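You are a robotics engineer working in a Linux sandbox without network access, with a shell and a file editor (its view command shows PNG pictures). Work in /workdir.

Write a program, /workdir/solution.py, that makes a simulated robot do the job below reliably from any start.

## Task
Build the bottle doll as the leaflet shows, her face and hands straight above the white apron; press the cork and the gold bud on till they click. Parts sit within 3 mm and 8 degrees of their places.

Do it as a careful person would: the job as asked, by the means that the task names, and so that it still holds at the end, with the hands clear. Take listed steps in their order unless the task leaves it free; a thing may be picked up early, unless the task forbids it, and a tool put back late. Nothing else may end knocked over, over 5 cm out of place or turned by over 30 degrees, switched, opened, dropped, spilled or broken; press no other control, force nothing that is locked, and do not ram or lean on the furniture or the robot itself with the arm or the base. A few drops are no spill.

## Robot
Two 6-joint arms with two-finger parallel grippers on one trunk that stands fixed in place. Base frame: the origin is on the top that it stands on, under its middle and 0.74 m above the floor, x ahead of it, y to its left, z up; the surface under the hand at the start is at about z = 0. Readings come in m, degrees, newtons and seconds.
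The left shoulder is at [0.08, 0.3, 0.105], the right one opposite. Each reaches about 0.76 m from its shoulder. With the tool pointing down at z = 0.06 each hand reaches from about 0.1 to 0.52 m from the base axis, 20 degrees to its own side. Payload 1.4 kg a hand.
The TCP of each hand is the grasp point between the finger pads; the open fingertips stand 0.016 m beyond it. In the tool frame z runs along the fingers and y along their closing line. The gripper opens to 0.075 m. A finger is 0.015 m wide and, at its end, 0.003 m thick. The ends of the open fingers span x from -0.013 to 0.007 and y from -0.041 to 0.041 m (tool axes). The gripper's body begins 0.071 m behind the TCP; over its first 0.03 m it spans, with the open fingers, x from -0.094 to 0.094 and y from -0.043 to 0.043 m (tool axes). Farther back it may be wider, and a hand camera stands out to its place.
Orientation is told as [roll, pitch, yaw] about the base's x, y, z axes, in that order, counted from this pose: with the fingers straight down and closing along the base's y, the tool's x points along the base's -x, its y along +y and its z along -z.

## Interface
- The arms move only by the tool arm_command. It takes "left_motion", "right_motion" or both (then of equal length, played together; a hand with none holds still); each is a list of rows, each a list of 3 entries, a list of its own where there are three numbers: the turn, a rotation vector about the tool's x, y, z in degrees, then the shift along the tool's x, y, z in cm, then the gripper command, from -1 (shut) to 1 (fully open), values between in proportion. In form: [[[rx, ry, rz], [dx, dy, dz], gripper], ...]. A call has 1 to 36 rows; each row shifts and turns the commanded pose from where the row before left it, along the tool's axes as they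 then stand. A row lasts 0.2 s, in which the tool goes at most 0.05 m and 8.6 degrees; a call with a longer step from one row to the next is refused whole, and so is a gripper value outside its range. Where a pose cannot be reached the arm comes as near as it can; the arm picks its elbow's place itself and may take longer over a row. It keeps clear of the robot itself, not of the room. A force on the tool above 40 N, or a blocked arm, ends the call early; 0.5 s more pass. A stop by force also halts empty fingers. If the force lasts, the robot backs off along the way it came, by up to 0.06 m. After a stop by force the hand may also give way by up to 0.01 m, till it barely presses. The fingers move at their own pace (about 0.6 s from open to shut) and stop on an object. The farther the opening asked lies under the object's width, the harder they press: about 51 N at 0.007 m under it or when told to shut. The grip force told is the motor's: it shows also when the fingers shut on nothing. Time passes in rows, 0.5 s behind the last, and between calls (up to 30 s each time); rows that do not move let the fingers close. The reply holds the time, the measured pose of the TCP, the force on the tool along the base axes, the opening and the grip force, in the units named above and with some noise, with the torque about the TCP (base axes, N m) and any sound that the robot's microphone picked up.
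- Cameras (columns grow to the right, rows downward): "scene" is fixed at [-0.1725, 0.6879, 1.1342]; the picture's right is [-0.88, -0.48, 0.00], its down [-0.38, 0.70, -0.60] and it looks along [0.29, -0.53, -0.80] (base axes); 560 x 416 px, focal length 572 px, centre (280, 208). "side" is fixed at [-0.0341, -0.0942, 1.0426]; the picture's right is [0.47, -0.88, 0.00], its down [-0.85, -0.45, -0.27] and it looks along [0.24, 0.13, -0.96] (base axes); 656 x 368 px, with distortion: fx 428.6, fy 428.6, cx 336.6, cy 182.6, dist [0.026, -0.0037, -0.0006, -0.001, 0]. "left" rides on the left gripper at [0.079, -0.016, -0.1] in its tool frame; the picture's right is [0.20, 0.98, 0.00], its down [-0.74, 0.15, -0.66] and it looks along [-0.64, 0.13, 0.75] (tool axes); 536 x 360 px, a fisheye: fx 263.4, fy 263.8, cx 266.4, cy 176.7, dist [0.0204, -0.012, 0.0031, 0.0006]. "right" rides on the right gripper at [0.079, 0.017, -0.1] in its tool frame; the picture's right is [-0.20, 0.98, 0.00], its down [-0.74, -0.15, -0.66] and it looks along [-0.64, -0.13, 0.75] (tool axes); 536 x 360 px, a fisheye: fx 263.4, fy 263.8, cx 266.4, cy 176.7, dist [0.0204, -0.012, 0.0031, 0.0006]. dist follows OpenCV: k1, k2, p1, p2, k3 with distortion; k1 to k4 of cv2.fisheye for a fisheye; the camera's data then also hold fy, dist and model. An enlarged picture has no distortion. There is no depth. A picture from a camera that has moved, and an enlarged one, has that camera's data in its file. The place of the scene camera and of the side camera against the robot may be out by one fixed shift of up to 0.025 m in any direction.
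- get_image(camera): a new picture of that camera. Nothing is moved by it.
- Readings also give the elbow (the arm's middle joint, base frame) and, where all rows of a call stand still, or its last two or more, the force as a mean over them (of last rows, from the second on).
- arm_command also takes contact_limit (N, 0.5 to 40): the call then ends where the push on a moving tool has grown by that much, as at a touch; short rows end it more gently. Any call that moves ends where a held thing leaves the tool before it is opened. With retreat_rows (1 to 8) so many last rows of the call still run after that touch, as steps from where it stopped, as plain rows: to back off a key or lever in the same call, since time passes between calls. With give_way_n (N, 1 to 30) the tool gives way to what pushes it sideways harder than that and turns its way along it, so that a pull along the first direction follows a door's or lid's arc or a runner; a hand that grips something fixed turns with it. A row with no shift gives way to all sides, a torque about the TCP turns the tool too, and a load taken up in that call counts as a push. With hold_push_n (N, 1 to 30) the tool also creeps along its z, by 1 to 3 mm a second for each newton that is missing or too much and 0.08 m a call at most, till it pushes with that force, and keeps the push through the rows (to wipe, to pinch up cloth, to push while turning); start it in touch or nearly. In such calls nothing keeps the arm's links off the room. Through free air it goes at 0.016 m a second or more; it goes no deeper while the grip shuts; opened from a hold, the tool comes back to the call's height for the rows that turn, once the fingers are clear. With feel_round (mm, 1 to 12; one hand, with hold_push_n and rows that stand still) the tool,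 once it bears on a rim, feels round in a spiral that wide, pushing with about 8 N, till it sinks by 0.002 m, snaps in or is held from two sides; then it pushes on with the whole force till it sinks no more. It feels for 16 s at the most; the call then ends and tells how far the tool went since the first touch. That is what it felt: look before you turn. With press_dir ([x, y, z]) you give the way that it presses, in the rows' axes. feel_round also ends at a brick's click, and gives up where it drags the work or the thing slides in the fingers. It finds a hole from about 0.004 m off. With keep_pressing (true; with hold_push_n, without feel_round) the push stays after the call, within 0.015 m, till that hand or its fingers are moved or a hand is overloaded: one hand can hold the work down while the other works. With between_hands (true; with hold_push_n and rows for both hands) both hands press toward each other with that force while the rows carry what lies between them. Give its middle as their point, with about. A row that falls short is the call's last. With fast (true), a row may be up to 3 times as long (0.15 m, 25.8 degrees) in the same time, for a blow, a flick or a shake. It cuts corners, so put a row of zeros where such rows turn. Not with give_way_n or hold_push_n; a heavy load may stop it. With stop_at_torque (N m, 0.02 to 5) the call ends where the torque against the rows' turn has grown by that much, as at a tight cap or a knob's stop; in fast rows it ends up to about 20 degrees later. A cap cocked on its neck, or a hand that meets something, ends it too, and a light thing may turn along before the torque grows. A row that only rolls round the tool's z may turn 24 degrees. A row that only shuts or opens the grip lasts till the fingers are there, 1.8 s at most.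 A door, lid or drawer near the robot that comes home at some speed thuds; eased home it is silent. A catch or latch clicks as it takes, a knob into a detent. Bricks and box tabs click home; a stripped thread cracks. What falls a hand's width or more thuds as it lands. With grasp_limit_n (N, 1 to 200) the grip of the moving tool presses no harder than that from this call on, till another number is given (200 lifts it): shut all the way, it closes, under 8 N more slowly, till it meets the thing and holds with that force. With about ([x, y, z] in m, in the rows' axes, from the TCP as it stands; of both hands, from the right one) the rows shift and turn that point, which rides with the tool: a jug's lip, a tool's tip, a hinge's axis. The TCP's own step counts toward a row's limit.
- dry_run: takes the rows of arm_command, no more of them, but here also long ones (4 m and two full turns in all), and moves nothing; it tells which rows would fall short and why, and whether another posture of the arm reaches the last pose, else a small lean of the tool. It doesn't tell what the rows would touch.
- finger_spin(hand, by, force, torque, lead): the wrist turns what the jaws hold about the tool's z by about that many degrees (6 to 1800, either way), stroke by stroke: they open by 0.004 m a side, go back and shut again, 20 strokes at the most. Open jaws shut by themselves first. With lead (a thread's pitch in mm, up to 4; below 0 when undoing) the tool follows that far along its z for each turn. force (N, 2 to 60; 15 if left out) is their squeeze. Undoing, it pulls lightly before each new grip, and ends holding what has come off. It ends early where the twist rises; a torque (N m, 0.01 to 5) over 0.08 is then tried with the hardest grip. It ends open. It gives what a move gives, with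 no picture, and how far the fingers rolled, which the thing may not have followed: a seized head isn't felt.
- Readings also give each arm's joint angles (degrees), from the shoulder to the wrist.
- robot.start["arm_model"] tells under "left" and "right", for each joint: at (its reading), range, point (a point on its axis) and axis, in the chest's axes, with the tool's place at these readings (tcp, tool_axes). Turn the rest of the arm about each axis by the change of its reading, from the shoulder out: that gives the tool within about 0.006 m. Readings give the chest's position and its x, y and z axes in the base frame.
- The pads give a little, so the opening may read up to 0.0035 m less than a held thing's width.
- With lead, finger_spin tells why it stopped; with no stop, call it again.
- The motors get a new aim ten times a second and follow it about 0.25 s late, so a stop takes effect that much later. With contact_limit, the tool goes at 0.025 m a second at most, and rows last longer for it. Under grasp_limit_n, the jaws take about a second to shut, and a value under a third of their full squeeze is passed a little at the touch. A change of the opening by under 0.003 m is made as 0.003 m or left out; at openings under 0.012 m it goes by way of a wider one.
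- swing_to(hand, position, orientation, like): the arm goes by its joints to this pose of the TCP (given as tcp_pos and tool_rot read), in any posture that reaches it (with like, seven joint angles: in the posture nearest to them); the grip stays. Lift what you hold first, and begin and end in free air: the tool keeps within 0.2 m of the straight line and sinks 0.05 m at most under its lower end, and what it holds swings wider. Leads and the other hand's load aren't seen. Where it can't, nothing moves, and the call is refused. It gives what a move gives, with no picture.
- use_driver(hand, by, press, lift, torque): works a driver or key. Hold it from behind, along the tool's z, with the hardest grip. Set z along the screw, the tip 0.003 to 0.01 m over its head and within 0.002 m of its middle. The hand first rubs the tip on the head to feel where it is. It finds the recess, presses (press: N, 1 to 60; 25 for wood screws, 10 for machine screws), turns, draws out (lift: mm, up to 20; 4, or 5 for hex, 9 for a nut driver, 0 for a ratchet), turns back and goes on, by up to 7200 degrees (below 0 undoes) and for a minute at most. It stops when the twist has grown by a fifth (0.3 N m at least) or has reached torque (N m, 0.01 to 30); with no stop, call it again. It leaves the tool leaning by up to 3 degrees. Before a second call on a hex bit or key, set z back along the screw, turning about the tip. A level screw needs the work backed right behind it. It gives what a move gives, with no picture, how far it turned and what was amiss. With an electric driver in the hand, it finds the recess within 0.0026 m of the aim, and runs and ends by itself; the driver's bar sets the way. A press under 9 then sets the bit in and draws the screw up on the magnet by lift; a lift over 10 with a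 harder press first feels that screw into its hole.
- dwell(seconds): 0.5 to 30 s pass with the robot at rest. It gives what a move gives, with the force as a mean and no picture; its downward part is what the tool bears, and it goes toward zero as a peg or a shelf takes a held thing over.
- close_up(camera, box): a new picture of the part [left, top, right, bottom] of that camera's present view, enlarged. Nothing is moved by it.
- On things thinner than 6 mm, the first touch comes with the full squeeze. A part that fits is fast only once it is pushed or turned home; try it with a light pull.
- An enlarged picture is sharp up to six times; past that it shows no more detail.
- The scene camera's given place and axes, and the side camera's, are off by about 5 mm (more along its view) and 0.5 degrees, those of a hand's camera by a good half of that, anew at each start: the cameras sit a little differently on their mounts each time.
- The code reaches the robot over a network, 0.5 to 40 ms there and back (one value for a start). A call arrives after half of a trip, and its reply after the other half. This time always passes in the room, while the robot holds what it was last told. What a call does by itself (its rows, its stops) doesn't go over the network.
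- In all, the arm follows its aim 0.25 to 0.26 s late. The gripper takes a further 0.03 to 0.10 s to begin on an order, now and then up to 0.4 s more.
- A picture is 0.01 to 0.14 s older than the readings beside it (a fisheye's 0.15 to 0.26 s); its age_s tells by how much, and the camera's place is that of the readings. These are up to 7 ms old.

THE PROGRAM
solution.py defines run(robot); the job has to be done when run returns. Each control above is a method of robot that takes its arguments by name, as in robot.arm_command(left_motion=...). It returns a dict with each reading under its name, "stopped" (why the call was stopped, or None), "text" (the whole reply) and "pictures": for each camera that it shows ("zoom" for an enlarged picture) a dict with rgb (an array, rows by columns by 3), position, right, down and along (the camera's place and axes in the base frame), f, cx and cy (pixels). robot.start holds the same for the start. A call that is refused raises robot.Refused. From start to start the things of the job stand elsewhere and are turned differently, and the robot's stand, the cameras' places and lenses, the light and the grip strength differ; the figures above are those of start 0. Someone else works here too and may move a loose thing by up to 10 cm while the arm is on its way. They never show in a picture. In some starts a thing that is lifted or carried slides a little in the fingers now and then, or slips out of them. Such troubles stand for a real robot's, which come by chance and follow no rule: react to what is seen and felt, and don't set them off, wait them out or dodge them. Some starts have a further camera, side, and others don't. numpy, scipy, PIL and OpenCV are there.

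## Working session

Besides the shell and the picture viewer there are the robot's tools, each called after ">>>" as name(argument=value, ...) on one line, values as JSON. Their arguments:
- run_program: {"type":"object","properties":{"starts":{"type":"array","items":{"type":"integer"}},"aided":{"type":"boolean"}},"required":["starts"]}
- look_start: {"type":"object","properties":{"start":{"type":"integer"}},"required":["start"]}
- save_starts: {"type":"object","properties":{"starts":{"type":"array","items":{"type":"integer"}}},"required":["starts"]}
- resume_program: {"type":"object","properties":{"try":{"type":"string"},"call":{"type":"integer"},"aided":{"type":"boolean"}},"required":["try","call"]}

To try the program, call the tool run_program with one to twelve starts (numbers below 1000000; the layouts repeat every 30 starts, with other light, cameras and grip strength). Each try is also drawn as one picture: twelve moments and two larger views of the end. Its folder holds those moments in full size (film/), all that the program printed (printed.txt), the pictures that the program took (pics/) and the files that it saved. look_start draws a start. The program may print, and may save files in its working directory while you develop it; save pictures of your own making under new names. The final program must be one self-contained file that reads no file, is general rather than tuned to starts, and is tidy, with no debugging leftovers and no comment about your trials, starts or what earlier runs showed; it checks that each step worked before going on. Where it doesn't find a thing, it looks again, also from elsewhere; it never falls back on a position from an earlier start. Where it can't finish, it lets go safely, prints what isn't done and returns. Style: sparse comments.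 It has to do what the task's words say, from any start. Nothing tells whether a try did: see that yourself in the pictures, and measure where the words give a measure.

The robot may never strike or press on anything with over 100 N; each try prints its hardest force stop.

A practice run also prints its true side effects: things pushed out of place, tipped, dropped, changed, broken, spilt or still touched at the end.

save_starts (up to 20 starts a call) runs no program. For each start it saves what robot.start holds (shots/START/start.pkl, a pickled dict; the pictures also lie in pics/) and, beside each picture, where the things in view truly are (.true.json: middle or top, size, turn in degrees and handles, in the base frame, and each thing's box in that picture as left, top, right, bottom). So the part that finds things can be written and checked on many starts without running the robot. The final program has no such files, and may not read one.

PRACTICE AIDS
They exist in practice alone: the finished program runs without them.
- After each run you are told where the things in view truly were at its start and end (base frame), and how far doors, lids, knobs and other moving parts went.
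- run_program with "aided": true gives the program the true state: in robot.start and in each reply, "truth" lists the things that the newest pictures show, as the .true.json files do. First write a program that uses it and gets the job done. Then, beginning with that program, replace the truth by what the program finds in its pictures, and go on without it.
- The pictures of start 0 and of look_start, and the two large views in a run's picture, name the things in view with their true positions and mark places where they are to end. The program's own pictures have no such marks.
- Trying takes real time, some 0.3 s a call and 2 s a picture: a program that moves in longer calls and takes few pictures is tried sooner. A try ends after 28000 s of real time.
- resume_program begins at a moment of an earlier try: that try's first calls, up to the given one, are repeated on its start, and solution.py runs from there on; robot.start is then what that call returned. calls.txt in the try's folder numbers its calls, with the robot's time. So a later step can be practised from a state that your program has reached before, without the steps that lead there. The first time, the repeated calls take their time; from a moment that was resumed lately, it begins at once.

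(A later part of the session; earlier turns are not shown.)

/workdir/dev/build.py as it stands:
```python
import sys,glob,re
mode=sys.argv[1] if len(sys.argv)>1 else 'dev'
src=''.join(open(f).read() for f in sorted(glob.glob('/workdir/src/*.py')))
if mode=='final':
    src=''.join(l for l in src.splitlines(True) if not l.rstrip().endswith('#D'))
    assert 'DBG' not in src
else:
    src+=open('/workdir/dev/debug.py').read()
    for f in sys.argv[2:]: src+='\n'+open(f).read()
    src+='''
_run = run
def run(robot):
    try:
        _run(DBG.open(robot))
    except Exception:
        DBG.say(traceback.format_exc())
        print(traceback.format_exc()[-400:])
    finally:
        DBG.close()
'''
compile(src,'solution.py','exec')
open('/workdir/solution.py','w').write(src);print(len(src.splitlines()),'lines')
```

```bash
cd /workdir && cat src/f_scene.py src/h_plan.py
```

```text
BOARDS = ("left board", "right board")
LEAFLET_ROOM = Solid([np.vstack([LEAFLET.V - 6 * EX, LEAFLET.V + 120 * EX])], "white")
FAR = 30.0


def other(side):
    return "right" if side == "left" else "left"


def balls_at(X, radius):
    return np.c_[X, np.full(len(X), radius)]


def link_points(q, side):
    """Points along the forearm and wrist."""
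    points = forward(q, side, True)[2]
    elbow, knuckle, wrist = (points[..., j, None, :] for j in (2, 3, 4))
    return np.concatenate([elbow + (knuckle - elbow) * np.linspace(0, 1, 7)[:, None], (knuckle + wrist) / 2, wrist], -2)


class Scene(Belief):
    """The belief with shapes: what covers what in a picture, and how much room a hand has."""

    def __init__(self, reply):
        self.kit = make_kit()
        super().__init__(reply)
        self.shapes = {name: part.shape for name, part in self.kit.items()}
        self.shapes.update({BOARDS[0]: BOARD, BOARDS[1]: BOARD, "leaflet": LEAFLET})
        self.floor, self.ghost = 135.0, np.zeros((0, 4))

    def loosen(self, name, sigma, about=(0, 0, 0)):
        super().loosen(name, sigma * [1, 1, 1, 1, 1, not (name in self.kit and self.kit[name].round)], about)

    def forget(self, name):
        if name == "bottle" and self.holder(name):
            heights = spaced(0, self.figure(name)[0].V[:, 2].max() - 50, 30)
            self.ghost = balls_at(self.where(name)[:3, 3] * [1, 1, 0] + np.outer(heights, EZ), 105)
        super().forget(name)

    def figure(self, name):
        """A thing's shape together with what sits on it, and the names of all that."""
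        riders = self.on_doll() if name == "bottle" else []
        members = [(self.shapes[name], pose())] + [(self.shapes[rider], self.local[rider]) for rider in riders]
        return Group(members) if riders else self.shapes[name], [name] + riders

    def things(self):
        return [name for name in self.shapes if self.holder(name)]

    def holder(self, name):
        """The table or the hand that bears a thing; None if its place is unknown."""
        while name not in (*SIDE, "table", None):
            name = self.parent.get(name)
        return name

    def carried(self, side):
        return [name for name in self.things() if self.holder(name) == side]

    def centre(self, name):
        return apply(self.where(name), [self.kit[name].centre])[0]

    def on_doll(self):
        return [name for name in self.kit if self.parent.get(name) == "bottle"]

    def spindle(self, name):
        """The neck or stem that a part goes on, and the doll's frame as that has it."""
        if self.kit[name].entry < STEM_TOP:
            return "bottle", self.where("bottle")
        return "cork", self.where("cork") @ pose(p=-NECK_TOP * EZ)

    def misfit(self, name):
        """How far a part is beside its place and above it, and how far it is tilted and turned."""
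        T = inv(self.where("bottle")) @ self.where(name)
        return norm(T[:2, 3]), T[2, 3] - self.kit[name].seat, tilt_of(T), bearing(T[:3, 0]) * self.kit[name].faces

    def turn_doubt(self, name):
        J = self.trace(name)[1][5]
        return np.sqrt(J @ self.P @ J)

    def support(self, X):
        height = np.zeros(np.shape(X)[:-1])
        for name in BOARDS:
            if name in self.parent:
                T = self.where(name)
                height[(np.abs((X - T[:3, 3]) @ T[:3, :2]) < BOARD.V.max(0)[:2]).all(-1)] = BOARD_TOP
        return height

    def above_ground(self, X):
        clear = X[..., 2] - self.floor
        for name, solid in zip(BOARDS + ("leaflet",), (BOARD, BOARD, LEAFLET_ROOM)):
            if name in self.parent:
                T = self.where(name)
                clear = np.minimum(clear, solid.distance((X - T[:3, 3]) @ T[:3, :3]))
        return clear

    def thing_balls(self, side, skip=()):
        """Balls (x, y, z, radius) that stand for everything on the table, and for where a lost bottle may be."""
        balls = [balls_at(np.outer(spaced(0, 600, 30), EZ), 58)] + [self.ghost] * ("bottle" not in self.parent)
        for name in self.things():
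            if name in skip or self.holder(name) in SIDE and side in (None, self.holder(name)):
                continue
            shape, T = self.shapes[name], self.where(name)
            if name in self.kit:
                balls.append(balls_at(apply(T, shape.points[:int(60 + 4 * shape.radius)]), 1.0))
            else:
                edges = shape.creases[shape.creases[:, 2] > BOARD_TOP - 1, :3]
                balls.append(balls_at(apply(T, edges), 8 if name == "leaflet" else 0))
            if name == "right board":
                balls.append(balls_at(apply(T, PEGS[:-2]), 3.5))
        return np.vstack(balls)

    def arm_balls(self, side, T=None):
        T = self.where(side) if T is None else T
        gap = self.gap[side] / 2
        hand = [[-1, y, 8, 12] for y in (gap, -gap)] + [[-10, y, -12, 20] for y in (gap, -gap)]
        hand += [[x, y, z, 30] for x, z in ((-18, -42), (-18, -72), (-50, -62), (-80, -72)) for y in (gap + 8, 0, -gap - 8)]
        hand += [[-44, 0, z, 40] for z in (-110, -150, -190)] + [[x, 0, -115, 28] for x in (0, 40, 85)]
        hand = np.array(hand, float)
        balls = np.vstack([np.c_[apply(T, hand[:, :3]), hand[:, 3]], balls_at(link_points(self.joints_for(side, T), side), 48)])
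        return balls + [0, 0, 0, 8]

    def clearance(self, side, T, gap, balls, carrying=True, ground=True):
        """For each hand pose, the least distance from the ground and the balls, up to FAR."""
        hand = hand_shape(round(gap))
        corners, links = apply(T, hand.V), link_points(self.joints_for(side, T), side)
        own_foot = np.maximum(norm(corners[..., :2] - foot_of(side)[:2]) - 68, corners[..., 2] - 180)
        clear = np.minimum(own_foot.min(-1), FAR)
        if ground:
            clear = np.minimum.reduce([clear, (self.above_ground(corners) - hand.V_padding).min(-1), self.above_ground(links).min(-1) - 45])
        coarse = np.vstack([balls[balls[:, 3] > 4], balls[balls[:, 3] <= 4][::12]])
        clear = np.minimum(clear, (norm(links[:, :, None] - coarse[:, :3]) - coarse[:, 3]).min((1, 2)) - 48)
        movers = [(hand, T)]
        for name in self.carried(side) if carrying else ():
            held = T @ inv(self.where(side)) @ self.where(name)
            clear = np.minimum(clear, self.above_ground(apply(held, self.shapes[name].points[:80])).min(-1))
            movers.append((self.shapes[name], held))
        for shape, poses in movers:
            X = apply(inv(poses), balls[:, :3])
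            reach = (balls[:, 3] + FAR)[:, None]
            i, j = np.nonzero(((X > shape.V.min(0) - reach) & (X < shape.V.max(0) + reach)).all(-1))
            np.minimum.at(clear, i, shape.distance(X[i, j]) - balls[j, 3])
        return clear

    def covers(self, side, camera, skip=(), hands=True):
        back = inv(camera)
        covers = [(self.shapes[name], back @ self.where(name)) for name in self.things() if name not in skip]
        if hands:
            covers += [(hand_shape(round(self.gap[s]), s != side), back @ self.where(s)) for s in SIDE]
        return covers

    def sight(self, side, name):
        """A thing's pose in a camera's frame, and how its twist depends on the state."""
        (camera, K), (T, J) = self.trace(side + " camera"), self.trace(name)
        M = inv(camera) @ T
        return M, J - adjoint(inv(M)) @ K

    def absorb(self, pic, name, shape, fit, gate=np.inf):
        M, J = self.sight(pic.camera, name)
        middle = fit.points[0].mean(0)
        ray = middle - inv(fit.T)[:3, 3]
        size = 1 + np.sqrt(np.mean(np.sum((fit.points[0] - middle) * fit.points[1], 1) ** 2))
        pixel = norm(ray) / pic.f[0]
        doubt = np.diag(spread(0.1 + 0.0003 * norm(ray) + 0.5 * pixel, 0.1 + 8 / shape.radius + 30 * pixel / size) ** 2)
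        doubt[:3, :3] += np.outer(ray, ray) * (0.002 + (0.04 + 0.35 * pixel) / size) ** 2
        A = fit.root @ adjoint(pose(p=middle))
        miss = fit.rest - fit.root @ untwist(inv(fit.T) @ M)
        return self.update(fit.root @ J, miss, np.eye(6) + A @ doubt @ A.T, gate)

    def match(self, pic, shape, M, C, covers):
        """The best fit to the picture around pose M with covariance C."""
        X, m = shape.outline(inv(M)[:3, 3], 100)[:2]
        if not len(X):
            return Fit(M)
        J = np.c_[m, np.cross(X, m)]
        wide = 2.5 * np.sqrt(np.percentile(np.einsum("ij,jk,ik->i", J, C, J), 92))
        middle = apply(M, [shape.middle])[0]
        fine = max(0.9, 3 * norm(middle) / pic.f[0])
        first = np.clip(wide, 1.5 * fine, max(0.3 * shape.radius if isinstance(shape, Solid) else 5, 2 * fine))
        reaches = np.r_[np.geomspace(first, fine, 2 + int(np.log(first / fine) / 0.6)), fine]
        prior = M, np.linalg.inv(np.linalg.cholesky(C))
        starts = [M]
        if wide > 1.5 * first:
            turns = np.arange(6) * np.pi / 3
            sideways = np.c_[np.cos(turns), np.sin(turns), 0 * turns] @ swing(EZ, middle).T
            starts += list(shifted(M, sideways * min(0.6 * wide, 2 * first)))
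        if len(starts) > 1:
            M = max((refine(shape, pic, T, reaches[:2], covers, prior, 150) for T in starts), key=lambda f: f.score).T
        return refine(shape, pic, M, reaches, covers, prior)

    def measure(self, pic, name, moved=None):
        """Refines a thing's pose from a picture just taken. moved: how far it may have been pushed unnoticed."""
        side, (shape, members) = pic.camera, (self.shapes[name], [name]) if moved is None else self.figure(name)
        covers = self.covers(side, self.where(side + " camera"), members)
        M, J = self.sight(side, name)
        A = adjoint(pose(p=shape.middle))
        C = J @ self.P @ J.T + A @ np.diag(spread(0.25, 0.4) ** 2) @ A.T
        fit, loose = self.match(pic, shape, M, C, covers), False
        if moved is not None:
            second = self.match(pic, shape, M, C + A @ np.diag(moved ** 2) @ A.T, covers)
            sunk = name in self.on_doll() and self.misfit(name)[1] + (inv(M) @ second.T)[2, 3] < -2
            if second.score > 1.12 * fit.score + 0.02 and not sunk:
                fit, loose = second, True
        if name == "bottle" and fit.score > 0.25 and moved is not None:
            turn, doubt = apron_turn(pic, fit.T, covers)
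            if doubt:
                DBG.note("apron", turn / DEG, doubt / DEG)  #D
                self.recast(name, pose(rotz(turn + bearing((inv(M) @ fit.T)[:3, 0]))))
                self.loosen(name, doubt * np.r_[0 * EZ, EZ])
                fit = refine(shape, pic, fit.T @ pose(rotz(turn)), [2, 1, 1], covers)
        paint = paint_score(shape, pic, fit.T, covers) if name in self.kit else 1.2 * fit.score
        seen = fit.count >= 30 and fit.score > 0.18 and paint > 0.42
        surprise = -1  #D
        if seen:
            if loose:
                self.loosen(name, moved, shape.middle)
            surprise = self.absorb(pic, name, shape, fit, 9)
            if surprise > 9 and moved is not None:
                self.loosen(name, moved, shape.middle)
                surprise = self.absorb(pic, name, shape, fit, 9)
            seen = surprise <= 9
        DBG.measured(self, pic, name, M, fit, paint, loose, surprise, seen)  #D
        return seen

    def measure_fingers(self, pic):
        side = pic.camera
        M, J = self.sight(side, side)
        shape = hand_shape(round(self.gap[side]), False)
        fit = self.match(pic, shape, M, J @ self.P @ J.T + np.diag(spread(0.3, 0.1) ** 2), ())
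        DBG.measured(self, pic, "fingers", M, fit, 1, False, -1, fit.score > 0.25)  #D
        return fit.score > 0.25 and self.absorb(pic, side, shape, fit, 6) <= 6


# ---------------------------------------------------------------- planning

HOVER, STAND_OFF, LIFT = 16.0, 48.0, 32.0
FRONT = -140 * DEG


@lru_cache(maxsize=None)
def grips_on(part):
    """Tool poses in the part's frame, with a cost for gripping near the edge of the pads."""
    seats = [(7 - m, 16 - m, m) for m in (10, 8, 6.5, 5.2, 4.2, 3.3)] + [(-0.5, 16 - m, m) for m in (7, 5.5, 4.4)]
    seats = np.array([s for s in seats if s[2] > (4 if part.holds[0] > 8 else 0) and s[2] > (7.5 if part.holds[0] > 22 else 0)])
    slants = np.array([0, 28, -28, 50, -50] if "black" in part.paints else [0]) * DEG
    turn, slant, lean, height, k = grid(spaced(0, 345, 15) * DEG, slants, spaced(-180, 172.5, 7.5) * DEG, part.holds, range(len(seats)))
    if "green" in part.paints:
        turn = np.where(np.sin(turn) >= 0, 1, -1) * np.pi / 2 + wrap(2 * turn + np.pi) / 4.5
    R = rotz(turn) @ rot(np.outer(slant, EX)) @ tool_rot(0, lean)
    x, z, margin = seats[k].T
    G = pose(R, np.outer(height, EZ) - x[:, None] * R[..., 0] - z[:, None] * R[..., 2])
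    return G, 4 / margin + 0.3 * np.abs(slant) + 0.004 * (height - part.holds[0])


def own_room(part, G, gap):
    """For each grip, how far the hand keeps off the part itself with the fingers that far apart."""
    X = apply(inv(G), part.shape.points)
    i, j = np.nonzero((np.abs(X[..., 1]) > gap / 2 - 4) | (X[..., 2] < -50))
    room = np.full(len(G), 4.0)
    np.minimum.at(room, i, hand_shape(round(gap)).distance(X[i, j]))
    return room


def posture_cost(q):
    slack = slack_of(q)
    return np.where(slack > 3 * DEG, 4 * DEG / np.maximum(slack, 0.01) + 0.12 * (q[..., 4] ** 2 + q[..., 5] ** 2), np.inf)


def outward(side, point):
    return bearing(point - foot_of(side))


def backed(T, distances):
    return shifted(T, -np.multiply.outer(distances, T[:3, 2]))


def cheapest(cost, most):
    order = np.argsort(cost, axis=None)[:most]
    return order[np.isfinite(cost.ravel()[order])]


class Planner:
    def __init__(self, scene):
        self.scene, self.shunned = scene, []

    def shun(self, side, T):
        self.shunned.append((side, T))

    def dislike(self, side, T):
        """A cost for hand poses like those in which something has gone wrong."""
        return sum(3 * np.exp((np.sum(T[..., :3, :3] * S[:3, :3], (-1, -2)) - 3) / 0.2 - (norm((T - S)[..., :3, 3]) / 120) ** 2)
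                   for hand, S in self.shunned if hand == side)

    def reachable(self, side, T, slack=2 * DEG):
        return (slack_of(self.scene.joints_for(side, T)) > slack).all()

    def view(self, side, point, distance, rise, azimuth=None, skip=(), avoid=(), gap=0):
        """A hand pose whose camera sees the point from about that distance, elevation and compass direction."""
        scene = self.scene
        turn, lean, bank, across = grid(spaced(-135, 135, 15), spaced(-40, 100, 7), [-25, 0, 25], [-0.4, 0, 0.4])
        R, mount = tool_rot(outward(side, point) + turn * DEG, lean * DEG, bank * DEG), scene.local[side + " camera"]
        rays = np.einsum("nij,nj->ni", R @ mount[:3, :3], unit(np.c_[across, -0.27 + 0 * across, 1 + 0 * across]))
        T = pose(R, point - distance * rays - R @ mount[:3, 3])
        q = scene.joints_for(side, T)
        cost = posture_cost(q) + 3 * np.abs(np.arcsin(-rays[:, 2]) - rise) + 0.25 * norm(q - scene.joints(side)) + 0.6 * np.abs(across)
        cost += self.dislike(side, T)
        if azimuth is not None:
            cost += 1.5 * np.abs(wrap(bearing(rays)[:, None] - np.atleast_1d(azimuth))).min(1)
        lowest = (apply(T, hand_shape(round(gap)).V)[..., 2]).min(1)
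        cost[(lowest < max(scene.floor + 22, 62)) | (T[:, 0, 3] > (470 if scene.floor else 560))] = np.inf
        balls = np.vstack([scene.thing_balls(side), *[scene.arm_balls(other(side), H) for H in avoid]])
        covers = scene.covers(side, pose(), skip, False) + [(hand_shape(round(scene.gap[other(side)])), H) for H in avoid[:1]]
        probes = point + np.array([[0, 0, 0], [8, 0, 4], [-8, 0, 4], [0, 8, 4], [0, -8, 4]])
        for chunk in np.array_split(cheapest(cost, 900), 30):
            for i in chunk[scene.clearance(side, T[chunk], gap, balls) > 20] if len(chunk) else ():
                eye = (T[i] @ mount)[:3, 3]
                if not any(s.blocks(apply(inv(H), [eye])[0], apply(inv(H), probes), 0).any() for s, H in covers):
                    return T[i]
        return None

    def open_grips(self, side, name):
        """The grips on a part as it lies that the arm reaches without touching the ground, with their costs."""
        scene, part = self.scene, self.scene.kit[name]
        G, cost = grips_on(part)
        T = scene.where(name)
        keep = (G[:, :3, 2] @ T[2, :3] < (0.1 if name == "cork" or T[2, 3] > 60 else -0.5)) & (G[:, :3, 0] @ T[2, :3] < 0.75)
        G, cost, H = G[keep], cost[keep], T @ G[keep]
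        hand = hand_shape(round(part.width + 8))
        keep = (apply(H, hand.V)[..., 2] - hand.V_padding).min(1) > 1
        G, cost, H = G[keep], cost[keep], H[keep]
        cost = cost + posture_cost(scene.joints_for(side, H)) + 0.5 * np.abs(H[:, 2, 1]) + self.dislike(side, H)
        keep = np.isfinite(cost)
        G, cost, H = G[keep], cost[keep], H[keep]
        keep = (scene.above_ground(apply(H, hand.V)) - hand.V_padding).min(1, initial=FAR) > 1
        G, cost = G[keep], cost[keep]
        room = np.max([own_room(part, G, part.width + extra) for extra in (8, 22)], 0)
        keep = (own_room(part, G, part.width + 2.5) > -0.2) & (room > 2)
        return G[keep], (cost + 0.2 * (4 - room))[keep]

    def opening_for(self, side, name, H, held_at=None, extras=(22, 14, 8), least=1.0):
        """How wide the fingers can open around the part with the hand at H, or None if they can't get there."""
        scene, part = self.scene, self.scene.kit[name]
        path = backed(H, np.array([0, 12, 28, STAND_OFF]))
        G = inv(scene.where(name) if held_at is None else held_at) @ path[:1]
        if not self.reachable(side, path):
            return None
        balls = scene.thing_balls(side, [name])
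        for extra in extras:
            gap = round(part.width + extra)
            if own_room(part, G, gap)[0] > 1 + least and scene.clearance(side, path, gap, balls, False).min() > least:
                return gap
        return None

    def can_pick(self, side, name, G):
        H = self.scene.where(name) @ G
        return self.reachable(side, shifted(H, LIFT * EZ)) and self.opening_for(side, name, H) is not None

    def can_put(self, side, name, goal, G, rise):
        scene, H = self.scene, goal @ G
        path = shifted(H, np.outer(np.linspace(0, rise, 6), EZ))
        least = -3 if scene.parent[name] == side else 0.5
        if not self.reachable(side, path) or self.opening_for(side, name, H, goal, (14, 8), least) is None:
            return False
        return scene.clearance(side, path, scene.kit[name].width, scene.thing_balls(side, [name]), False).min() > least

    def best_move(self, side, name, G, cost, goals, rise):
        """The cheapest workable grip and goal; goals and cost have a row for each choice and a column for each grip."""
        H, held = goals @ G, self.scene.holder(name) == side
        cost = cost + np.maximum(*(posture_cost(self.scene.joints_for(side, shifted(H, h * EZ))) for h in (0, rise)))
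        cost = cost + self.dislike(side, H)
        if self.scene.kit[name].clicks and rise != LIFT:
            q = self.scene.joints_for(side, H)
            pushed = pushing(q, side, -24 * EZ)
            cost = cost + posture_cost(pushed) + 5 * np.abs(pushed - q).max(-1)
        picks, tries = {}, 0
        for k in cheapest(cost, 4000):
            choice, i = divmod(k, len(G))
            if i not in picks:
                picks[i], tries = 3 * (held or self.can_pick(side, name, G[i])), tries + 1
            if picks[i] or held:
                if self.can_put(side, name, goals[choice, i], G[i], rise):
                    return cost[choice, i], G[i], goals[choice, i]
                picks[i], tries = picks[i] - 1, tries + 1
            if tries > 250:
                break
        return None

    def grips(self, side, name):
        if self.scene.parent[name] == side:
            return inv(self.scene.local[name])[None], np.zeros(1)
        return self.open_grips(side, name)

    def onto_doll(self, side, name):
        scene, part = self.scene, self.scene.kit[name]
        G, cost = self.grips(side, name)
        level = np.abs(G[:, 2, 1]) < 0.3
        G, cost = G[level], cost[level]
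        seat = scene.spindle(name)[1] @ pose(p=part.seat * EZ)
        heading = outward(side, seat[:3, 3]) - bearing(seat[:3, 0]) - (bearing(G[:, :3, 1]) - np.pi / 2)
        spins = 0 * heading[None] if part.faces else heading + spaced(-60, 60, 15)[:, None] * DEG
        if scene.parent[name] == "bottle":
            spins = 0 * heading[None] + (0 if part.faces else bearing(scene.local[name][:3, 0]))
            return self.best_move(side, name, G, cost, seat @ pose(rotz(spins)), 0)
        return self.best_move(side, name, G, cost, seat @ pose(rotz(spins)), part.entry - part.seat + HOVER)

    def room_at(self, X, skip):
        """How far each spot is from things and from steps in the ground."""
        balls = self.scene.thing_balls(None, skip)
        balls = balls[balls[:, 2] < 100][::2]
        return np.array([(norm(balls[:, :2] - x[:2]) - balls[:, 3]).min() for x in X])

    def work_spot(self):
        """A free spot on the table that both hands reach well."""
        X = np.stack(grid(spaced(240, 480, 10), spaced(-180, 180, 10), [0.0]), -1)
        room, reach = self.room_at(X, ["bottle"]), np.maximum(*(norm((X - foot_of(s))[:, :2]) for s in SIDE))
        cost = np.abs(reach - 390) / 100 + np.maximum(300 - X[:, 0], 0) / 100 + (np.maximum(85 - room, 0) / 40) ** 2
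        cost[(self.scene.support(X) > 0) | (room < 36) | (self.scene.above_ground(X + 5 * EZ) < 4)] = np.inf
        return X[cost.argmin()] if np.isfinite(cost.min()) else self.scene.where("bottle")[:3, 3]

    def bottle_move(self, side, spot):
        """Brings the bottle to the spot with its apron as nearly toward the right arm as one grip allows."""
        G, cost = self.grips(side, "bottle")
        yaws = spaced(-180, 172.5, 7.5) * DEG
        goals = np.repeat(pose(rotz(FRONT + yaws), spot)[:, None], len(G), 1)
        return self.best_move(side, "bottle", G, cost + 2.5 * np.maximum(np.abs(yaws) - 0.1, 0)[:, None], goals, LIFT)

    def turn_spots(self, side, name):
        X = np.stack(grid(spaced(190, 440, 10), spaced(-470, 420, 10), [0.0]), -1)
        reach = norm((X - foot_of(side))[:, :2])
        X, reach = X[(reach > 200) & (reach < 400)], reach[(reach > 200) & (reach < 400)]
        X[:, 2] = self.scene.support(X)
        room = self.room_at(X, [name])
        cost = np.abs(reach - 280) / 150 + (np.maximum(80 - room, 0) / 40) ** 2 + np.maximum(np.abs(X[:, 1]) - 380, 0) / 60
        if "bottle" in self.scene.parent and name != "bottle":
            cost += np.maximum(150 - norm((X - self.scene.where("bottle")[:3, 3])[:, :2]), 0) / 40
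        cost[room < self.scene.kit[name].width / 2 + 8] = np.inf
        spots = []
        while len(spots) < 3 and np.isfinite(cost.min()):
            spots.append(X[cost.argmin()])
            cost[norm(X - spots[-1]) < 70] = np.inf
        return spots

    def turn_over(self, side, name):
        """A grip, and a pose to set the part down in, that bring it nearest to standing the way it is needed."""
        scene, part = self.scene, self.scene.kit[name]
        G, grip_cost = self.grips(side, name)
        keep = np.argsort(grip_cost + np.random.default_rng(0).uniform(0, 0.5, len(G)))[:1500]
        G, grip_cost = G[keep], grip_cost[keep]
        turn, lean, bank = grid(spaced(-120, 120, 15), spaced(-45, 52.5, 7.5), spaced(-40, 40, 8))
        hand, doll = hand_shape(round(part.width + 8)), scene.where("bottle")
        for spot in self.turn_spots(side, name) if len(G) else ():
            away = outward(side, spot)
            R = tool_rot(away + turn * DEG, lean * DEG, bank * DEG)
            low = (R[:, 2] @ hand.V.T - hand.V_padding).min(1)
            arm_cost = posture_cost(scene.joints_for(side, pose(R, spot + 25 * EZ))) + np.where(low < -30, np.inf, 0)
            R, low, arm_cost = (a[np.isfinite(arm_cost)] for a in (R, low, arm_cost))
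            tilted = np.einsum("jab,ib->jia", R, G[:, 2, :3])
            tilt = np.arccos(np.clip(np.abs(tilted[..., 2]) if part.flips else tilted[..., 2], -1, 1))
            cost = 2 * tilt + 0.6 * np.clip(tilt - 0.25, 0, 1) * (1 - np.cos(bearing(tilted) - away))
            if part.faces:
                front = np.einsum("jab,ib->jia", R, G[:, 0, :3])
                wanted = bearing(doll[:3, 0]) + away - outward(side, doll[:3, 3])
                cost += 0.6 * np.maximum(np.abs(wrap(bearing(front) - wanted)) - 0.3, 0)
            ups, which = np.unique(R[:, 2].round(4), axis=0, return_inverse=True)
            bottom = np.array([(H @ ups.T).min(0) for H in apply(inv(G), part.shape.points[:200])]).T[which.ravel()]
            drop = np.maximum(bottom - low[:, None] + 1.3, 0.3)
            cost += np.where(drop < 6, 0.08 * drop, np.inf) + 0.5 * grip_cost + 0.5 * arm_cost[:, None]
            best = np.argsort(cost, 0)[:4]
            columns = np.arange(len(G))
            goals = pose(R[best]) @ inv(G)
            middle = goals[..., :3, :3] @ part.centre + goals[..., :3, 3]
            goals[..., :2, 3] += spot[:2] - middle[..., :2]
            goals[..., 2, 3] += spot[2] + (drop - bottom)[best, columns]
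            move = self.best_move(side, name, G, 2 * cost[best, columns], goals, LIFT)
            if move:
                return move
        return None

    def lay_down(self, side, name):
        """Some pose to let a held part go in, close over the ground."""
        scene = self.scene
        hand, held = hand_shape(round(scene.kit[name].width + 14)), scene.local[name]
        level = swing(scene.where(name)[:3, 2], EZ) @ scene.where(side)[:3, :3]
        for spot in self.turn_spots(side, name):
            for R in (rotz(outward(side, spot) - bearing(level[:, 1]) + np.pi / 2) @ level, tool_rot(outward(side, spot), 0)):
                lowest = apply(pose(R) @ held, scene.shapes[name].points)[:, 2].min()
                H = pose(R, spot - lowest * EZ - apply(pose(R) @ held, [scene.kit[name].centre])[0] * [1, 1, 0])
                if (apply(H, hand.V)[:, 2] - hand.V_padding).min() > spot[2] - 14 and self.reachable(side, H):
                    return H @ held
        raise Setback(f"there is no place for the {name}")
```

```bash
cd /workdir && sed -n 120,227p src/a_geom.py; sed -n 60,149p src/c_parts.py
```

```text
def foot_of(side):
    return np.array([60.0, 300.0 * SIDE[side], 105.1])


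def forward(q, side, chain=False):
    """Tool pose at joint angles q; with chain also each joint's axis and a point on it."""
    q = np.asarray(q, float)
    a, b, c, d, e, f = np.moveaxis(q, -1, 0)
    out = np.stack([np.cos(a), np.sin(a), 0 * a], -1)
    across = np.cross(EZ, out)

    def link(angle):
        return np.sin(angle)[..., None] * out + np.cos(angle)[..., None] * EZ

    foot = foot_of(side) + 0 * out
    shoulder = foot + 20 * out
    elbow = shoulder + UPPER_ARM * link(b)
    knuckle = elbow + FOREARM * link(b + c - FOREARM_BEND)
    wrist = knuckle + WRIST * link(b + c + d)
    z = np.cos(e)[..., None] * link(b + c + d) + np.sin(e)[..., None] * across
    x0 = link(b + c + d + np.pi / 2)
    x = np.cos(f)[..., None] * x0 + np.sin(f)[..., None] * np.cross(z, x0)
    R = np.stack([x, np.cross(z, x), z], -1)
    T = pose(R, wrist + R @ WRIST_TO_TCP)
    if not chain:
        return T
    axes = np.stack([EZ + 0 * out, across, across, across, -x0, z], -2)
    return T, axes, np.stack([foot, shoulder, elbow, knuckle, wrist, wrist], -2)


def inverse(T, side):
    """Joint angles for tool poses."""
    x, z = T[..., :3, 0], T[..., :3, 2]
    w = T[..., :3, 3] - T[..., :3, :3] @ WRIST_TO_TCP - foot_of(side)
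    a = bearing(w)
    out = np.stack([np.cos(a), np.sin(a), 0 * a], -1)
    pitch = np.arctan2(np.sum(z * out, -1), z[..., 2]) % (2 * np.pi)
    r = np.hypot(w[..., 0], w[..., 1]) - 20 - WRIST * np.sin(pitch)
    h = w[..., 2] - WRIST * np.cos(pitch)
    cos = (r * r + h * h - UPPER_ARM ** 2 - FOREARM ** 2) / (2 * UPPER_ARM * FOREARM)
    bend = np.arccos(np.clip(cos, -1, 1))
    b = np.arctan2(r, h) - np.arctan2(FOREARM * np.sin(bend), UPPER_ARM + FOREARM * np.cos(bend))
    c = bend + FOREARM_BEND
    e = np.arcsin(np.clip(np.sum(z * np.cross(EZ, out), -1), -1, 1))
    x0 = np.cos(pitch)[..., None] * out - np.sin(pitch)[..., None] * EZ
    f = np.arctan2(np.sum(x * np.cross(z, x0), -1), np.sum(x * x0, -1))
    return np.stack([a, b, c, pitch - b - c, e, f], -1)


def slack_of(q):
    """How far each posture is from a joint limit, a stretched elbow or a wrist in line."""
    slack = np.minimum(q - JOINT_LOW, JOINT_HIGH - q).min(-1)
    return np.minimum(np.minimum(slack, q[..., 2] - FOREARM_BEND - 20 * DEG), 0.5 * (76 * DEG - np.abs(q[..., 4])))


def pushing(q, side, force):
    """The joint angles to ask for so that the soft joints stay at q and the tool exerts the force."""
    T, axes, points = forward(q, side, True)
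    return q + np.sum(np.cross(axes, T[..., None, :3, 3] - points) * np.asarray(force)[..., None, :], -1) / STIFFNESS


def read_pose(reply, side):
    R = Rotation.from_euler("xyz", reply[side + "_tool_rot"], degrees=True).as_matrix() @ DOWN
    return pose(R, 1000 * np.array(reply[side + "_tcp_pos"]))


# ---------------------------------------------------------------- cameras

class Picture:
    """One picture with its lens; told is the camera pose that came with it."""

    def __init__(self, data, camera):
        self.camera, self.rgb, self.gain = camera, data["rgb"], np.ones(3, np.float32)
        self.f = np.array([data["f"], data.get("fy", data["f"])], float)
        self.c = np.array([data["cx"], data["cy"]], float) - 0.5
        self.model, self.k = data.get("model"), data.get("dist")
        self.size = np.array(self.rgb.shape[1::-1])
        u, _, vt = np.linalg.svd(np.c_[data["right"], data["down"], data["along"]])
        self.told = pose(u @ vt, 1000 * np.array(data["position"]))

    def project(self, X):
        z, k = X[..., 2:], self.k
        if self.model == "fisheye":
            r = norm(X[..., :2])[..., None] + 1e-9
            t = np.minimum(np.arctan2(r, z), 1.6)
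            s = t * (1 + k[0] * t ** 2 + k[1] * t ** 4 + k[2] * t ** 6 + k[3] * t ** 8) / r
            return X[..., :2] * s * self.f + self.c
        xy = X[..., :2] / np.maximum(z, 1e-3)
        if k is not None:
            r2 = np.minimum(np.sum(xy * xy, -1, keepdims=True), 2)
            xy = xy * (1 + k[0] * r2 + k[1] * r2 ** 2)
        return xy * self.f + self.c

    def rays(self, uv):
        xy = (np.asarray(uv, float) - self.c) / self.f
        d, k = norm(xy)[..., None] + 1e-9, self.k
        t = d
        if self.model == "fisheye":
            for _ in range(6):
                t = d / (1 + k[0] * t ** 2 + k[1] * t ** 4 + k[2] * t ** 6 + k[3] * t ** 8)
            return np.concatenate([xy / d * np.sin(t), np.cos(t)], -1)
        if k is not None:
            for _ in range(6):
                t = d / (1 + k[0] * t ** 2 + k[1] * t ** 4)
        return unit(np.concatenate([xy / d * t, np.ones_like(t)], -1))

    def holds(self, uv, border=0):
        return ((uv >= border) & (uv <= self.size - 1 - border)).all(-1)
    lines = [oval(0, -24, 0.9, 0.882, "skin", "black")] + [oval(s, 2.1, 0.193, 0.104, "white", "skin") for s in (21.4, -21.4)]
    return Shape([skull + bore(3.35, 36, "black"), ball([-22.1, 0, 17.3], 9.1, "black")], 0.9, paint=face, lines=lines)


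def pot_shape(radius, height, paint):
    r, h = radius, height
    wall = belly((0.52 * r, 0), (0.97 * r, 0.41 * h), (0.555 * r, 0.8 * h), paint, (3, 3))
    wall += [(0.555 * r, 0.87 * h, paint), (0.693 * r, 0.937 * h, paint), (0.693 * r, h, paint)]
    wall = banded(wall, (0.25 * h, 0.285 * h, "white"), (0.285 * h, 0.633 * h, "any"), (0.633 * h, 0.668 * h, "white"))
    return Shape([wall + bore(3.4, h, paint)], 0.8)


def ring_shape(core, radius, height, hole, paint):
    return Shape([belly((core, 0), (radius, height / 2), (core, height), paint, (3, 3), 4) + bore(hole, height, paint)], 0.8)


def necklace_shape():
    pearls = [ball(rotz(a) @ [17.9, 0, 4.5], 4.1, "white") for a in np.arange(13) * 2 * np.pi / 13]
    return Shape([[(15.1, 0, "gold"), (15.1, 9, "gold")] + bore(12.9, 9, "gold", 1.0)] + pearls, 0.9)


def cork_shape():
    return Shape([[(0, -13, "any"), (7, -13, "any"), (8.3, -11, "any"), (8.3, 0, "skin"), (12.5, 0, "skin"), (12.5, 5, "skin"),
                   (3, 5, "stem"), (3, 108.5, "stem"), (2, 109.5, "stem"), (0, 109.5, "stem")]])


def bud_shape():
    corners = np.array([(6.45, 0), (8.4, 3.75), (8.45, 9), (7.55, 13.7), (4, 18.9), (0.8, 22)])
    rounded = [b + 0.15 * (end - b) for a, b, c in zip(corners, corners[1:], corners[2:]) for end in (a, c)]
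    wall = [(r, z, "gold") for r, z in [corners[0], *rounded, corners[-1], (0, 22)]]
    socket = [(0, 9, "any"), (3.2, 9, "any"), (3.2, 0.8, "gold"), (4, 0, "gold")]
    around = rotz(spaced(0, 354, 6) * DEG) @ EX
    return Shape([wall + socket], 0.6, lines=[painted_line(8.45 * around + 9 * EZ, around, "gold", "gold")])


NECK_TOP, STEM_TOP = 130.0, 239.5


class Part:
    """seat and entry: the height of its foot on the finished doll, and where it first meets the neck or stem.

    width and holds: where the fingers grip it. lies: its tilt in degrees when it lies on its side.
    """

    def __init__(self, shape, paints, seat, entry, width, holds, lies=0, traits="", weight=0.0):
        self.shape, self.paints, self.seat, self.entry = shape, paints.split(), seat, entry
        self.width, self.holds, self.lies, self.weight = width, holds, lies * DEG, weight
        self.faces, self.flips, self.clicks, self.round = (trait in traits for trait in ("faces", "flips", "clicks", "round"))
        self.centre = EZ * shape.middle[2]


def make_kit():
    return {
        "bottle": Part(bottle_shape(), "red", 0, 0, 25, [104, 116], 90, "faces", 3.8),
        "sash": Part(ring_shape(20.7, 20.7, 10, 12.9, "yellow"), "yellow", 80, NECK_TOP, 41.4, [7], 0, "round flips"),
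        "bodice": Part(bodice_shape(), "green", 90, NECK_TOP, 38.8, [20, 22.5], 0, "faces"),
        "necklace": Part(necklace_shape(), "white gold", 118, NECK_TOP, 43.5, [4.8], 0, "flips"),
        "cork": Part(cork_shape(), "stem skin", 130, NECK_TOP + 13, 6, [24, 36, 50], 95, "round clicks"),
        "head": Part(head_shape(), "black", 135, STEM_TOP, 39, [18], 90, "faces"),
        "pad": Part(ring_shape(13.25, 14.45, 8, 3.4, "pink"), "pink", 171, STEM_TOP, 28.2, [5.5], 0, "round flips"),
        "large pot": Part(pot_shape(21, 28, "orange"), "orange", 179, STEM_TOP, 40.8, [11.6], 113, "round"),
        "small pot": Part(pot_shape(16, 22, "blue"), "blue", 207, STEM_TOP, 31, [9.1], 113, "round"),
        "bud": Part(bud_shape(), "gold", 230.5, STEM_TOP, 17, [6.5], 92, "round clicks"),
    }


BOARD_TOP = 18.0
BOARD = Slab([box([-119.6, 119.6], [-99.6, 99.6], [0, BOARD_TOP])], "wood", step=4)
PEGS = np.array([[x, y, z] for x, y in ((-59, 44), (47, 43), (59, -44), (-47, -43), (0, 0)) for z in (21, 25)], float)
SHEET = pose(rot(27 * DEG * EY))
LEAFLET = Solid([apply(SHEET, box([0, 3], [-210, 210], [0, 297]))], "white", step=5)

# Sections through a finger: z, its edges in x, its inner and outer face in y.
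FINGER = [(15, -4.7, 6.8, -0.05, 2.85), (-13.5, -30, 6.7, 0.6, 8.1), (-55, -69, 6.7, 3.55, 25.8)]


@lru_cache(maxsize=200)
def hand_shape(gap, whole=True):
    """The gripper in its tool frame; whole adds what lies behind its own camera."""
    cuts = [np.array([[far, inner, z], [near, inner, z], [near, outer, z], [far, inner + 2, z]]) + EY * gap / 2
            for z, far, near, inner, outer in FINGER]
    root = np.vstack([cuts[2], box([-98, 7], [gap / 2 + 4, gap / 2 + 27], [-72, -58])])
    pieces = [np.vstack(cuts[:2]), np.vstack(cuts[1:]), root]
    blocks = [piece * [1, s, 1] for piece in pieces for s in (1, -1)] + [box([-98, 7], [-43, 43], [-90, -68])]
    if whole:
        blocks += [box([-76, -12], [-32, 32], [-235, -90]), box([70, 100], [-30, 30], [-128, -96]),
                   box([-15, 75], [-20, 20], [-132, -112])]
    shape = Solid(blocks, "grey", 0 if whole else 4, 0.8, [0, 0, 1, 1, 3, 3, 4, 5, 6, 5])
    shape.creases = shape.creases[shape.creases[:, 2] > -45]
    return shape
```

```bash
cd /workdir && sed -n 1,119p src/a_geom.py; cat dev/fake.py; cat dev/fk.sh; grep -n "slack_of\|posture_cost\|ghost" src/*.py
```

```text
from functools import lru_cache

import cv2
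import numpy as np
from scipy.spatial import ConvexHull
from scipy.spatial.transform import Rotation

# Lengths are in mm and angles in radians, except where the robot is spoken to.
DEG = np.pi / 180
EX, EY, EZ = np.eye(3)
DOWN = np.diag([-1.0, 1.0, -1.0])
SIDE = {"left": 1, "right": -1}


def rot(v):
    return Rotation.from_rotvec(np.reshape(v, (-1, 3)).astype(float)).as_matrix().reshape(np.shape(v) + (3,))


def rotvec(R):
    return Rotation.from_matrix(R.reshape(-1, 3, 3)).as_rotvec().reshape(R.shape[:-1])


def rotz(a):
    return rot(np.multiply.outer(a, EZ))


def unit(v):
    v = np.asarray(v, float)
    return v / (np.linalg.norm(v, axis=-1, keepdims=True) + 1e-12)


def norm(v):
    return np.linalg.norm(v, axis=-1)


def wrap(a):
    return (a + np.pi) % (2 * np.pi) - np.pi


def pose(R=np.eye(3), p=(0, 0, 0)):
    R, p = np.asarray(R, float), np.asarray(p, float)
    T = np.zeros(np.broadcast_shapes(R.shape[:-2], p.shape[:-1]) + (4, 4))
    T[..., :3, :3], T[..., :3, 3], T[..., 3, 3] = R, p, 1
    return T


def inv(T):
    Rt = np.swapaxes(T[..., :3, :3], -1, -2)
    return pose(Rt, -np.einsum("...ij,...j->...i", Rt, T[..., :3, 3]))


def apply(T, X):
    """Points X (n, 3) moved by one pose or by a stack of poses."""
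    return np.asarray(X, float) @ np.swapaxes(T[..., :3, :3], -1, -2) + T[..., None, :3, 3]


def shifted(T, d):
    return pose(T[..., :3, :3], T[..., :3, 3] + d)


def twist(v):
    return pose(rot(v[..., 3:]), v[..., :3])


def untwist(T):
    return np.concatenate([T[..., :3, 3], rotvec(T[..., :3, :3])], -1)


def adjoint(T):
    R = T[:3, :3]
    return np.block([[R, np.cross(T[:3, 3], R.T).T], [np.zeros((3, 3)), R]])


def spread(mm, degrees):
    return np.r_[np.ones(3) * mm, np.ones(3) * degrees * DEG]


def bearing(v):
    return np.arctan2(v[..., 1], v[..., 0])


def swing(a, b):
    """The shortest rotation that takes direction a to direction b."""
    a, b = unit(a), unit(b)
    axis = np.cross(a, b) + 1e-9 * np.cross(a, [0.6, 0.64, 0.48])
    return rot(unit(axis) * np.arctan2(norm(np.cross(a, b)), np.sum(a * b, -1))[..., None])


def tilt_of(T):
    return np.arccos(np.clip(T[..., 2, 2], -1, 1))


def tool_rot(heading, lean, bank=0.0):
    """Fingers down, leaning toward the heading with the camera underneath, then banked about tool x."""
    return rotz(heading) @ rot(np.multiply.outer(-lean, EY)) @ DOWN @ rot(np.multiply.outer(bank, EX))


def grid(*axes):
    return [g.ravel() for g in np.meshgrid(*axes, indexing="ij")]


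def spaced(low, high, step):
    return np.arange(low, high + step / 2, step)


def blend(A, B, s):
    w = rotvec(A[:3, :3].T @ B[:3, :3])
    return pose(A[:3, :3] @ rot(np.outer(s, w)), A[:3, 3] + np.outer(s, B[:3, 3] - A[:3, 3]))


# ---------------------------------------------------------------- arm kinematics

UPPER_ARM, FOREARM, FOREARM_BEND, WRIST = 264.0, 252.24, 13.76 * DEG, 74.0
WRIST_TO_TCP = np.array([44.0, 0.0, 166.3])
JOINT_LOW = np.array([-140, -88, 2, -88, -88, -118]) * DEG
JOINT_HIGH = np.array([140, 118, 175, 88, 88, 118]) * DEG
STIFFNESS = np.array([80, 80, 80, 10, 10, 10]) * 1000.0


# kinematic dry run of the job with perfect sight
exec(open('/workdir/dev/lib.py').read())
np.set_printoptions(precision=1)
_kit=make_kit();make_kit=lambda:_kit
class Fake:
    class Refused(Exception): pass
    def __init__(s,start):
        s.start=start;s.T={k:read_pose(start,k) for k in SIDE};s.gap={k:75. for k in SIDE};s.t=0;s.n=0;s.job=None
    def arm_command(s,**k):
        (key,rows),=k.items();side=key[:-7];s.n+=1
        for w,d,g in rows:
            assert norm(w)<=8.6 and norm(d)<=5,(w,d)
            s.T[side]=s.T[side]@twist(np.r_[np.array(d)*10,np.array(w)*DEG]);s.t+=.2
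            if slack_of(inverse(s.T[side],side))<-1*DEG: DBG.say('SLACK',inverse(s.T[side],side)/DEG)
        s.gap[side]=(g+1)*37.5;a=s.job.arms[side];Tr=dict(s.T)
        if a.force.any():
            q=q0=inverse(s.T[side],side)
            for _ in range(30): q=q+.5*(q0-pushing(q,side,a.force))
            Tr[side]=forward(q,side)
            if a.force[2]<-1:
                n=[n for n in s.job.scene.kit if s.job.scene.parent.get(n)==side][0];Tr[side]=shifted(s.job.scene.read[side],-s.job.scene.misfit(n)[1]*EZ)
                if a.force[2]==-18: LOG.append(f'lean{np.arccos(-Tr[side][2,2])/DEG:.0f} dq{np.abs(q0-q).max()/DEG:.0f}')
        sc=s.job.scene;s.t+=.5
        for n,p in sc.kit.items():
            if sc.holder(n) and g==-1 and hand_shape(int(p.width-4)).distance(apply(inv(sc.where(side))@sc.where(n),p.shape.points)).min()<0: s.gap[side]=p.width
        r={'stopped':None,'text':'','heard':'snap' if a.force[2]<-16 else None,'t':s.t}
        for k in SIDE: r.update({k+'_tcp_pos':Tr[k][:3,3]/1000,k+'_tool_rot':Rotation.from_matrix(Tr[k][:3,:3]@DOWN).as_euler('xyz',True),k+'_finger_gap':s.gap[k]/1000,k+'_contact_force':[0,0,0]})
        return r
class D3(Quiet):
    def say(s,*a):
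        if VERB or a[0] in('SETBACK','GIVE UP','SLACK'): print('  ',f'{time.time()-T0:.0f}',*a,flush=True)
        if a[0]=='plan': LOG.append(f'{a[1][:5]} {a[3]}')
        if a[0]=='set down': LOG.append('sd')
        if len(LOG)>26 or LOG[-12:].count('sd')>3: raise GiveUp('loop')
        if a[0]=='aligned' and not a[3]: LOG.append('UNWATCHED')
DBG=D3();VERB=len(sys.argv)>3
def truth_of(n):
    out={}
    for f in glob.glob(f'shots/{n}/pics/*.true.json'): out.update({TRUE[t['name']]:t for t in json.load(open(f))['things'] if t['name'] in TRUE})
    return out
class J(Job):
    def begin(s):
        for side,a in s.arms.items(): a.glide(pose(tool_rot(0,10*DEG),np.r_[a.T[:2,3]-[15,0],185]));s.park(side)
        return True
    def take_stock(s):
        rng=np.random.default_rng(N);sc=s.scene
        for n,t in sorted(truth_of(N).items(),key=lambda x:x[0] in sc.kit):
            R=rotz((t['yaw']+(-90 if n in sc.kit else 90))*DEG);c=1000*np.array(t['centre']);p=c-R@BBOX[n]
            if n not in sc.kit: p[2]=0
            elif 3<t['tilt']<177:
                best=None
                for a in rng.uniform(0,6.28,72):
                    Q=rot(t['tilt']*DEG*(rotz(a)@EX))@R;T=pose(Q,c-Q@BBOX[n]);X=apply(T,sc.shapes[n].points);T=shifted(T,(18*(c[2]>30)-X[:,2].min())*EZ)
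                    sc.floor=-50;d=sc.above_ground(apply(T,sc.shapes[n].points)).min();d=abs(d)
                    if best is None or d<best[0]: best=d,T
                R,p=best[1][:3,:3],best[1][:3,3]
            else: p[2]=18 if n=='cork' or t['foot_top_z'][0]>.01 else 0
            sc.put(n,'table',pose(R,p),spread(.1,.1))
        sc.floor=72
        for n in sc.kit:
            c=sc.centre(n);c[2]=sc.support(c[None])[0]
            if not s.face(n,c): LOG.append('NOVIEW '+n)
        sc.floor=0;return True
    def look(s,*a): return True
    def line_up(s,*a): pass
    def find(s,n): raise GiveUp(n)
    def ground(s,n):
        sc=s.scene;T=sc.where(n)
        if tilt_of(T)<(40 if sc.kit[n].flips else 22)*DEG: sc.put(n,'table',pose(swing(T[:3,2],EZ)@T[:3,:3],np.r_[T[:2,3],sc.support(T[None,:3,3])[0]]),spread(.1,.1))
        LOG.append(f't{tilt_of(T)/DEG:.0f}')
for N in (range(int(sys.argv[1]),int(sys.argv[2])) if sys.argv[1]!='-' else eval(sys.argv[2]+',')):
    T0=time.time();LOG=[];r=Fake(pickle.load(open(f'shots/{N}/start.pkl','rb')));j=J(r.start and r);r.job=j
    try: j.build();j.withdraw()
    except (GiveUp,Setback) as e: LOG.append('FAIL '+str(e))
    print(N,f'{time.time()-T0:.0f}s {r.t:.0f}s {r.n}',j.scene.where('bottle')[:2,3],', '.join(LOG),flush=True)
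#!/bin/bash
cd /workdir; export OMP_NUM_THREADS=1 OPENBLAS_NUM_THREADS=1
timeout 570 python3 dev/fake.py - $1 > /tmp/f0.txt 2>&1 &
timeout 570 python3 dev/fake.py - $2 > /tmp/f1.txt 2>&1; wait; cat /tmp/f0.txt /tmp/f1.txt | cut -c1-300 | uniq -f2 | head -70
src/a_geom.py:169:def slack_of(q):
src/f_scene.py:31:        self.floor, self.ghost = 135.0, np.zeros((0, 4))
src/f_scene.py:39:            self.ghost = balls_at(self.where(name)[:3, 3] * [1, 1, 0] + np.outer(heights, EZ), 105)
src/f_scene.py:99:        balls = [balls_at(np.outer(spaced(0, 600, 30), EZ), 58)] + [self.ghost] * ("bottle" not in self.parent)
src/g_arm.py:80:        return slack_of(pushing(inverse(self.scene.read[self.side], self.side), self.side, -newtons * EZ)) > 0
src/g_arm.py:147:            q = q[slack_of(q) > 4 * DEG]
src/h_plan.py:33:def posture_cost(q):
src/h_plan.py:34:    slack = slack_of(q)
src/h_plan.py:64:        return (slack_of(self.scene.joints_for(side, T)) > slack).all()
src/h_plan.py:74:        cost = posture_cost(q) + 3 * np.abs(np.arcsin(-rays[:, 2]) - rise) + 0.25 * norm(q - scene.joints(side)) + 0.6 * np.abs(across)
src/h_plan.py:100:        cost = cost + posture_cost(scene.joints_for(side, H)) + 0.5 * np.abs(H[:, 2, 1]) + self.dislike(side, H)
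src/h_plan.py:138:        cost = cost + np.maximum(*(posture_cost(self.scene.joints_for(side, shifted(H, h * EZ))) for h in (0, rise)))
src/h_plan.py:143:            cost = cost + posture_cost(pushed) + 5 * np.abs(pushed - q).max(-1)
src/h_plan.py:224:            arm_cost = posture_cost(scene.joints_for(side, pose(R, spot + 25 * EZ))) + np.where(low < -30, np.inf, 0)
```

```bash
cd /workdir && grep -n "parent\|figure\|on_doll" src/i_find.py src/d_fit.py dev/build.py dev/lib.py; sed -n '/def identify/,$p' src/i_find.py; cat dev/ed.py
```

```text
src/i_find.py:116:        if name in self.scene.parent:
src/i_find.py:139:        if "leaflet" not in self.scene.parent:
src/i_find.py:153:            if name not in self.scene.parent and scores[yaw, i, j] > 0.2:
src/i_find.py:228:    def identify(self, pic, name, spot, parent="table"):
src/i_find.py:231:        (shape, members), camera, R = scene.figure(name), scene.where(pic.camera + " camera"), attitudes(part)
src/i_find.py:234:        patch, starts = Patch(pic, shape, norm(spot + 2 * BOARD_TOP * (parent == "table") * EZ - camera[:3, 3]), covers), []
src/i_find.py:235:        for left, guesses in self.guesses(patch, camera, part, R, spot, parent == "table"):
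src/i_find.py:251:            if parent == "table":
src/i_find.py:262:            scene.put(name, parent, inv(scene.where(parent)) @ camera @ fit.T, spread(25, 20))
    def identify(self, pic, name, spot, parent="table"):
        """Makes out how a part lies that is on the ground near the spot, or else has its centre there."""
        scene, part = self.scene, self.scene.kit[name]
        (shape, members), camera, R = scene.figure(name), scene.where(pic.camera + " camera"), attitudes(part)
        R = R[R[:, 2, 2] > 0.999] if members[1:] else R
        covers = scene.covers(pic.camera, camera, members)
        patch, starts = Patch(pic, shape, norm(spot + 2 * BOARD_TOP * (parent == "table") * EZ - camera[:3, 3]), covers), []
        for left, guesses in self.guesses(patch, camera, part, R, spot, parent == "table"):
            for k in range(10):
                i = np.argmax(left - 1e6 * (R[:, 2, 2] < 0.999) * (k <= part.faces))
                starts.append(guesses[i])
                agree = np.einsum("nij,ij->nj", R, R[i])
                left[(agree.min(1) if part.faces else agree[:, 2]) > np.cos(26 * DEG)] = -np.inf
        root = np.diag(1 / spread(0.25 * part.shape.radius, 20)) @ adjoint(pose(p=-part.centre))
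        reaches = np.array([4.5, 3, 2, 1.4, 1.1]) * max(1, part.shape.radius / 40)
        fits = [refine(shape, pic, T, reaches, covers, (T, root), 200) for T in starts]
        fits = [refine(shape, pic, fit.T, [1.5, 1.0, 1.0], covers, (fit.T, root), 900) for fit in fits]
        cover = patch.slide(np.array([fit.T for fit in fits]), 0, 0)[0]
        score, length = np.array([(fit.score, fit.length) for fit in fits]).T
        merit = 0.1 + (score - 0.1) * length / max(length[score.argmax()], 1) + 0.3 * (cover / max(cover.max(), 0.1) - 1)
        for i, fit in enumerate(fits):
            X, tilt = apply(camera @ fit.T, shape.points), tilt_of(camera @ fit.T)
            merit[i] -= fit.count < 40
            if parent == "table":
                merit[i] -= 0.03 * max(abs((X[:, 2] - scene.support(X)).min()) - 5, 0)
                merit[i] += 0.1 * (np.abs(tilt - [0, part.lies, np.pi]).min() < 9 * DEG) + 0.02 * (tilt < 9 * DEG)
        fit = fits[merit.argmax()]
        turn, doubt = apron_turn(pic, fit.T, covers) if name == "bottle" else (0, 0)
        if doubt:
            fit = refine(shape, pic, fit.T @ pose(rotz(turn)), [2, 1, 1], covers)
        paint = paint_score(shape, pic, fit.T, covers)
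        seen = merit.max() > 0.2 and fit.score > 0.22 and paint > 0.5
        DBG.note("identify", name, [(round(m, 2), round(f.score, 2), round(tilt_of(camera @ f.T) / DEG)) for m, f in sorted(zip(merit.tolist(), fits), key=lambda x: -x[0])[:6]])  #D
        if seen:
            scene.put(name, parent, inv(scene.where(parent)) @ camera @ fit.T, spread(25, 20))
            scene.absorb(pic, name, shape, fit)
        DBG.measured(scene, pic, name, fit.T, fit, paint, False, -2, seen)  #D
        return seen
def edit(p,*pairs):
    p='/workdir/'+p;s=open(p).read()
    for a,b in zip(pairs[::2],pairs[1::2]):
        if isinstance(a,tuple):
            i=s.index(a[0]);j=s.index(a[1],i) if a[1] else len(s);s=s[:i]+b+s[j:]
        else:
            assert s.count(a)==1,(p,s.count(a),a)
            s=s.replace(a,b)
    open(p,'w').write(s)
```

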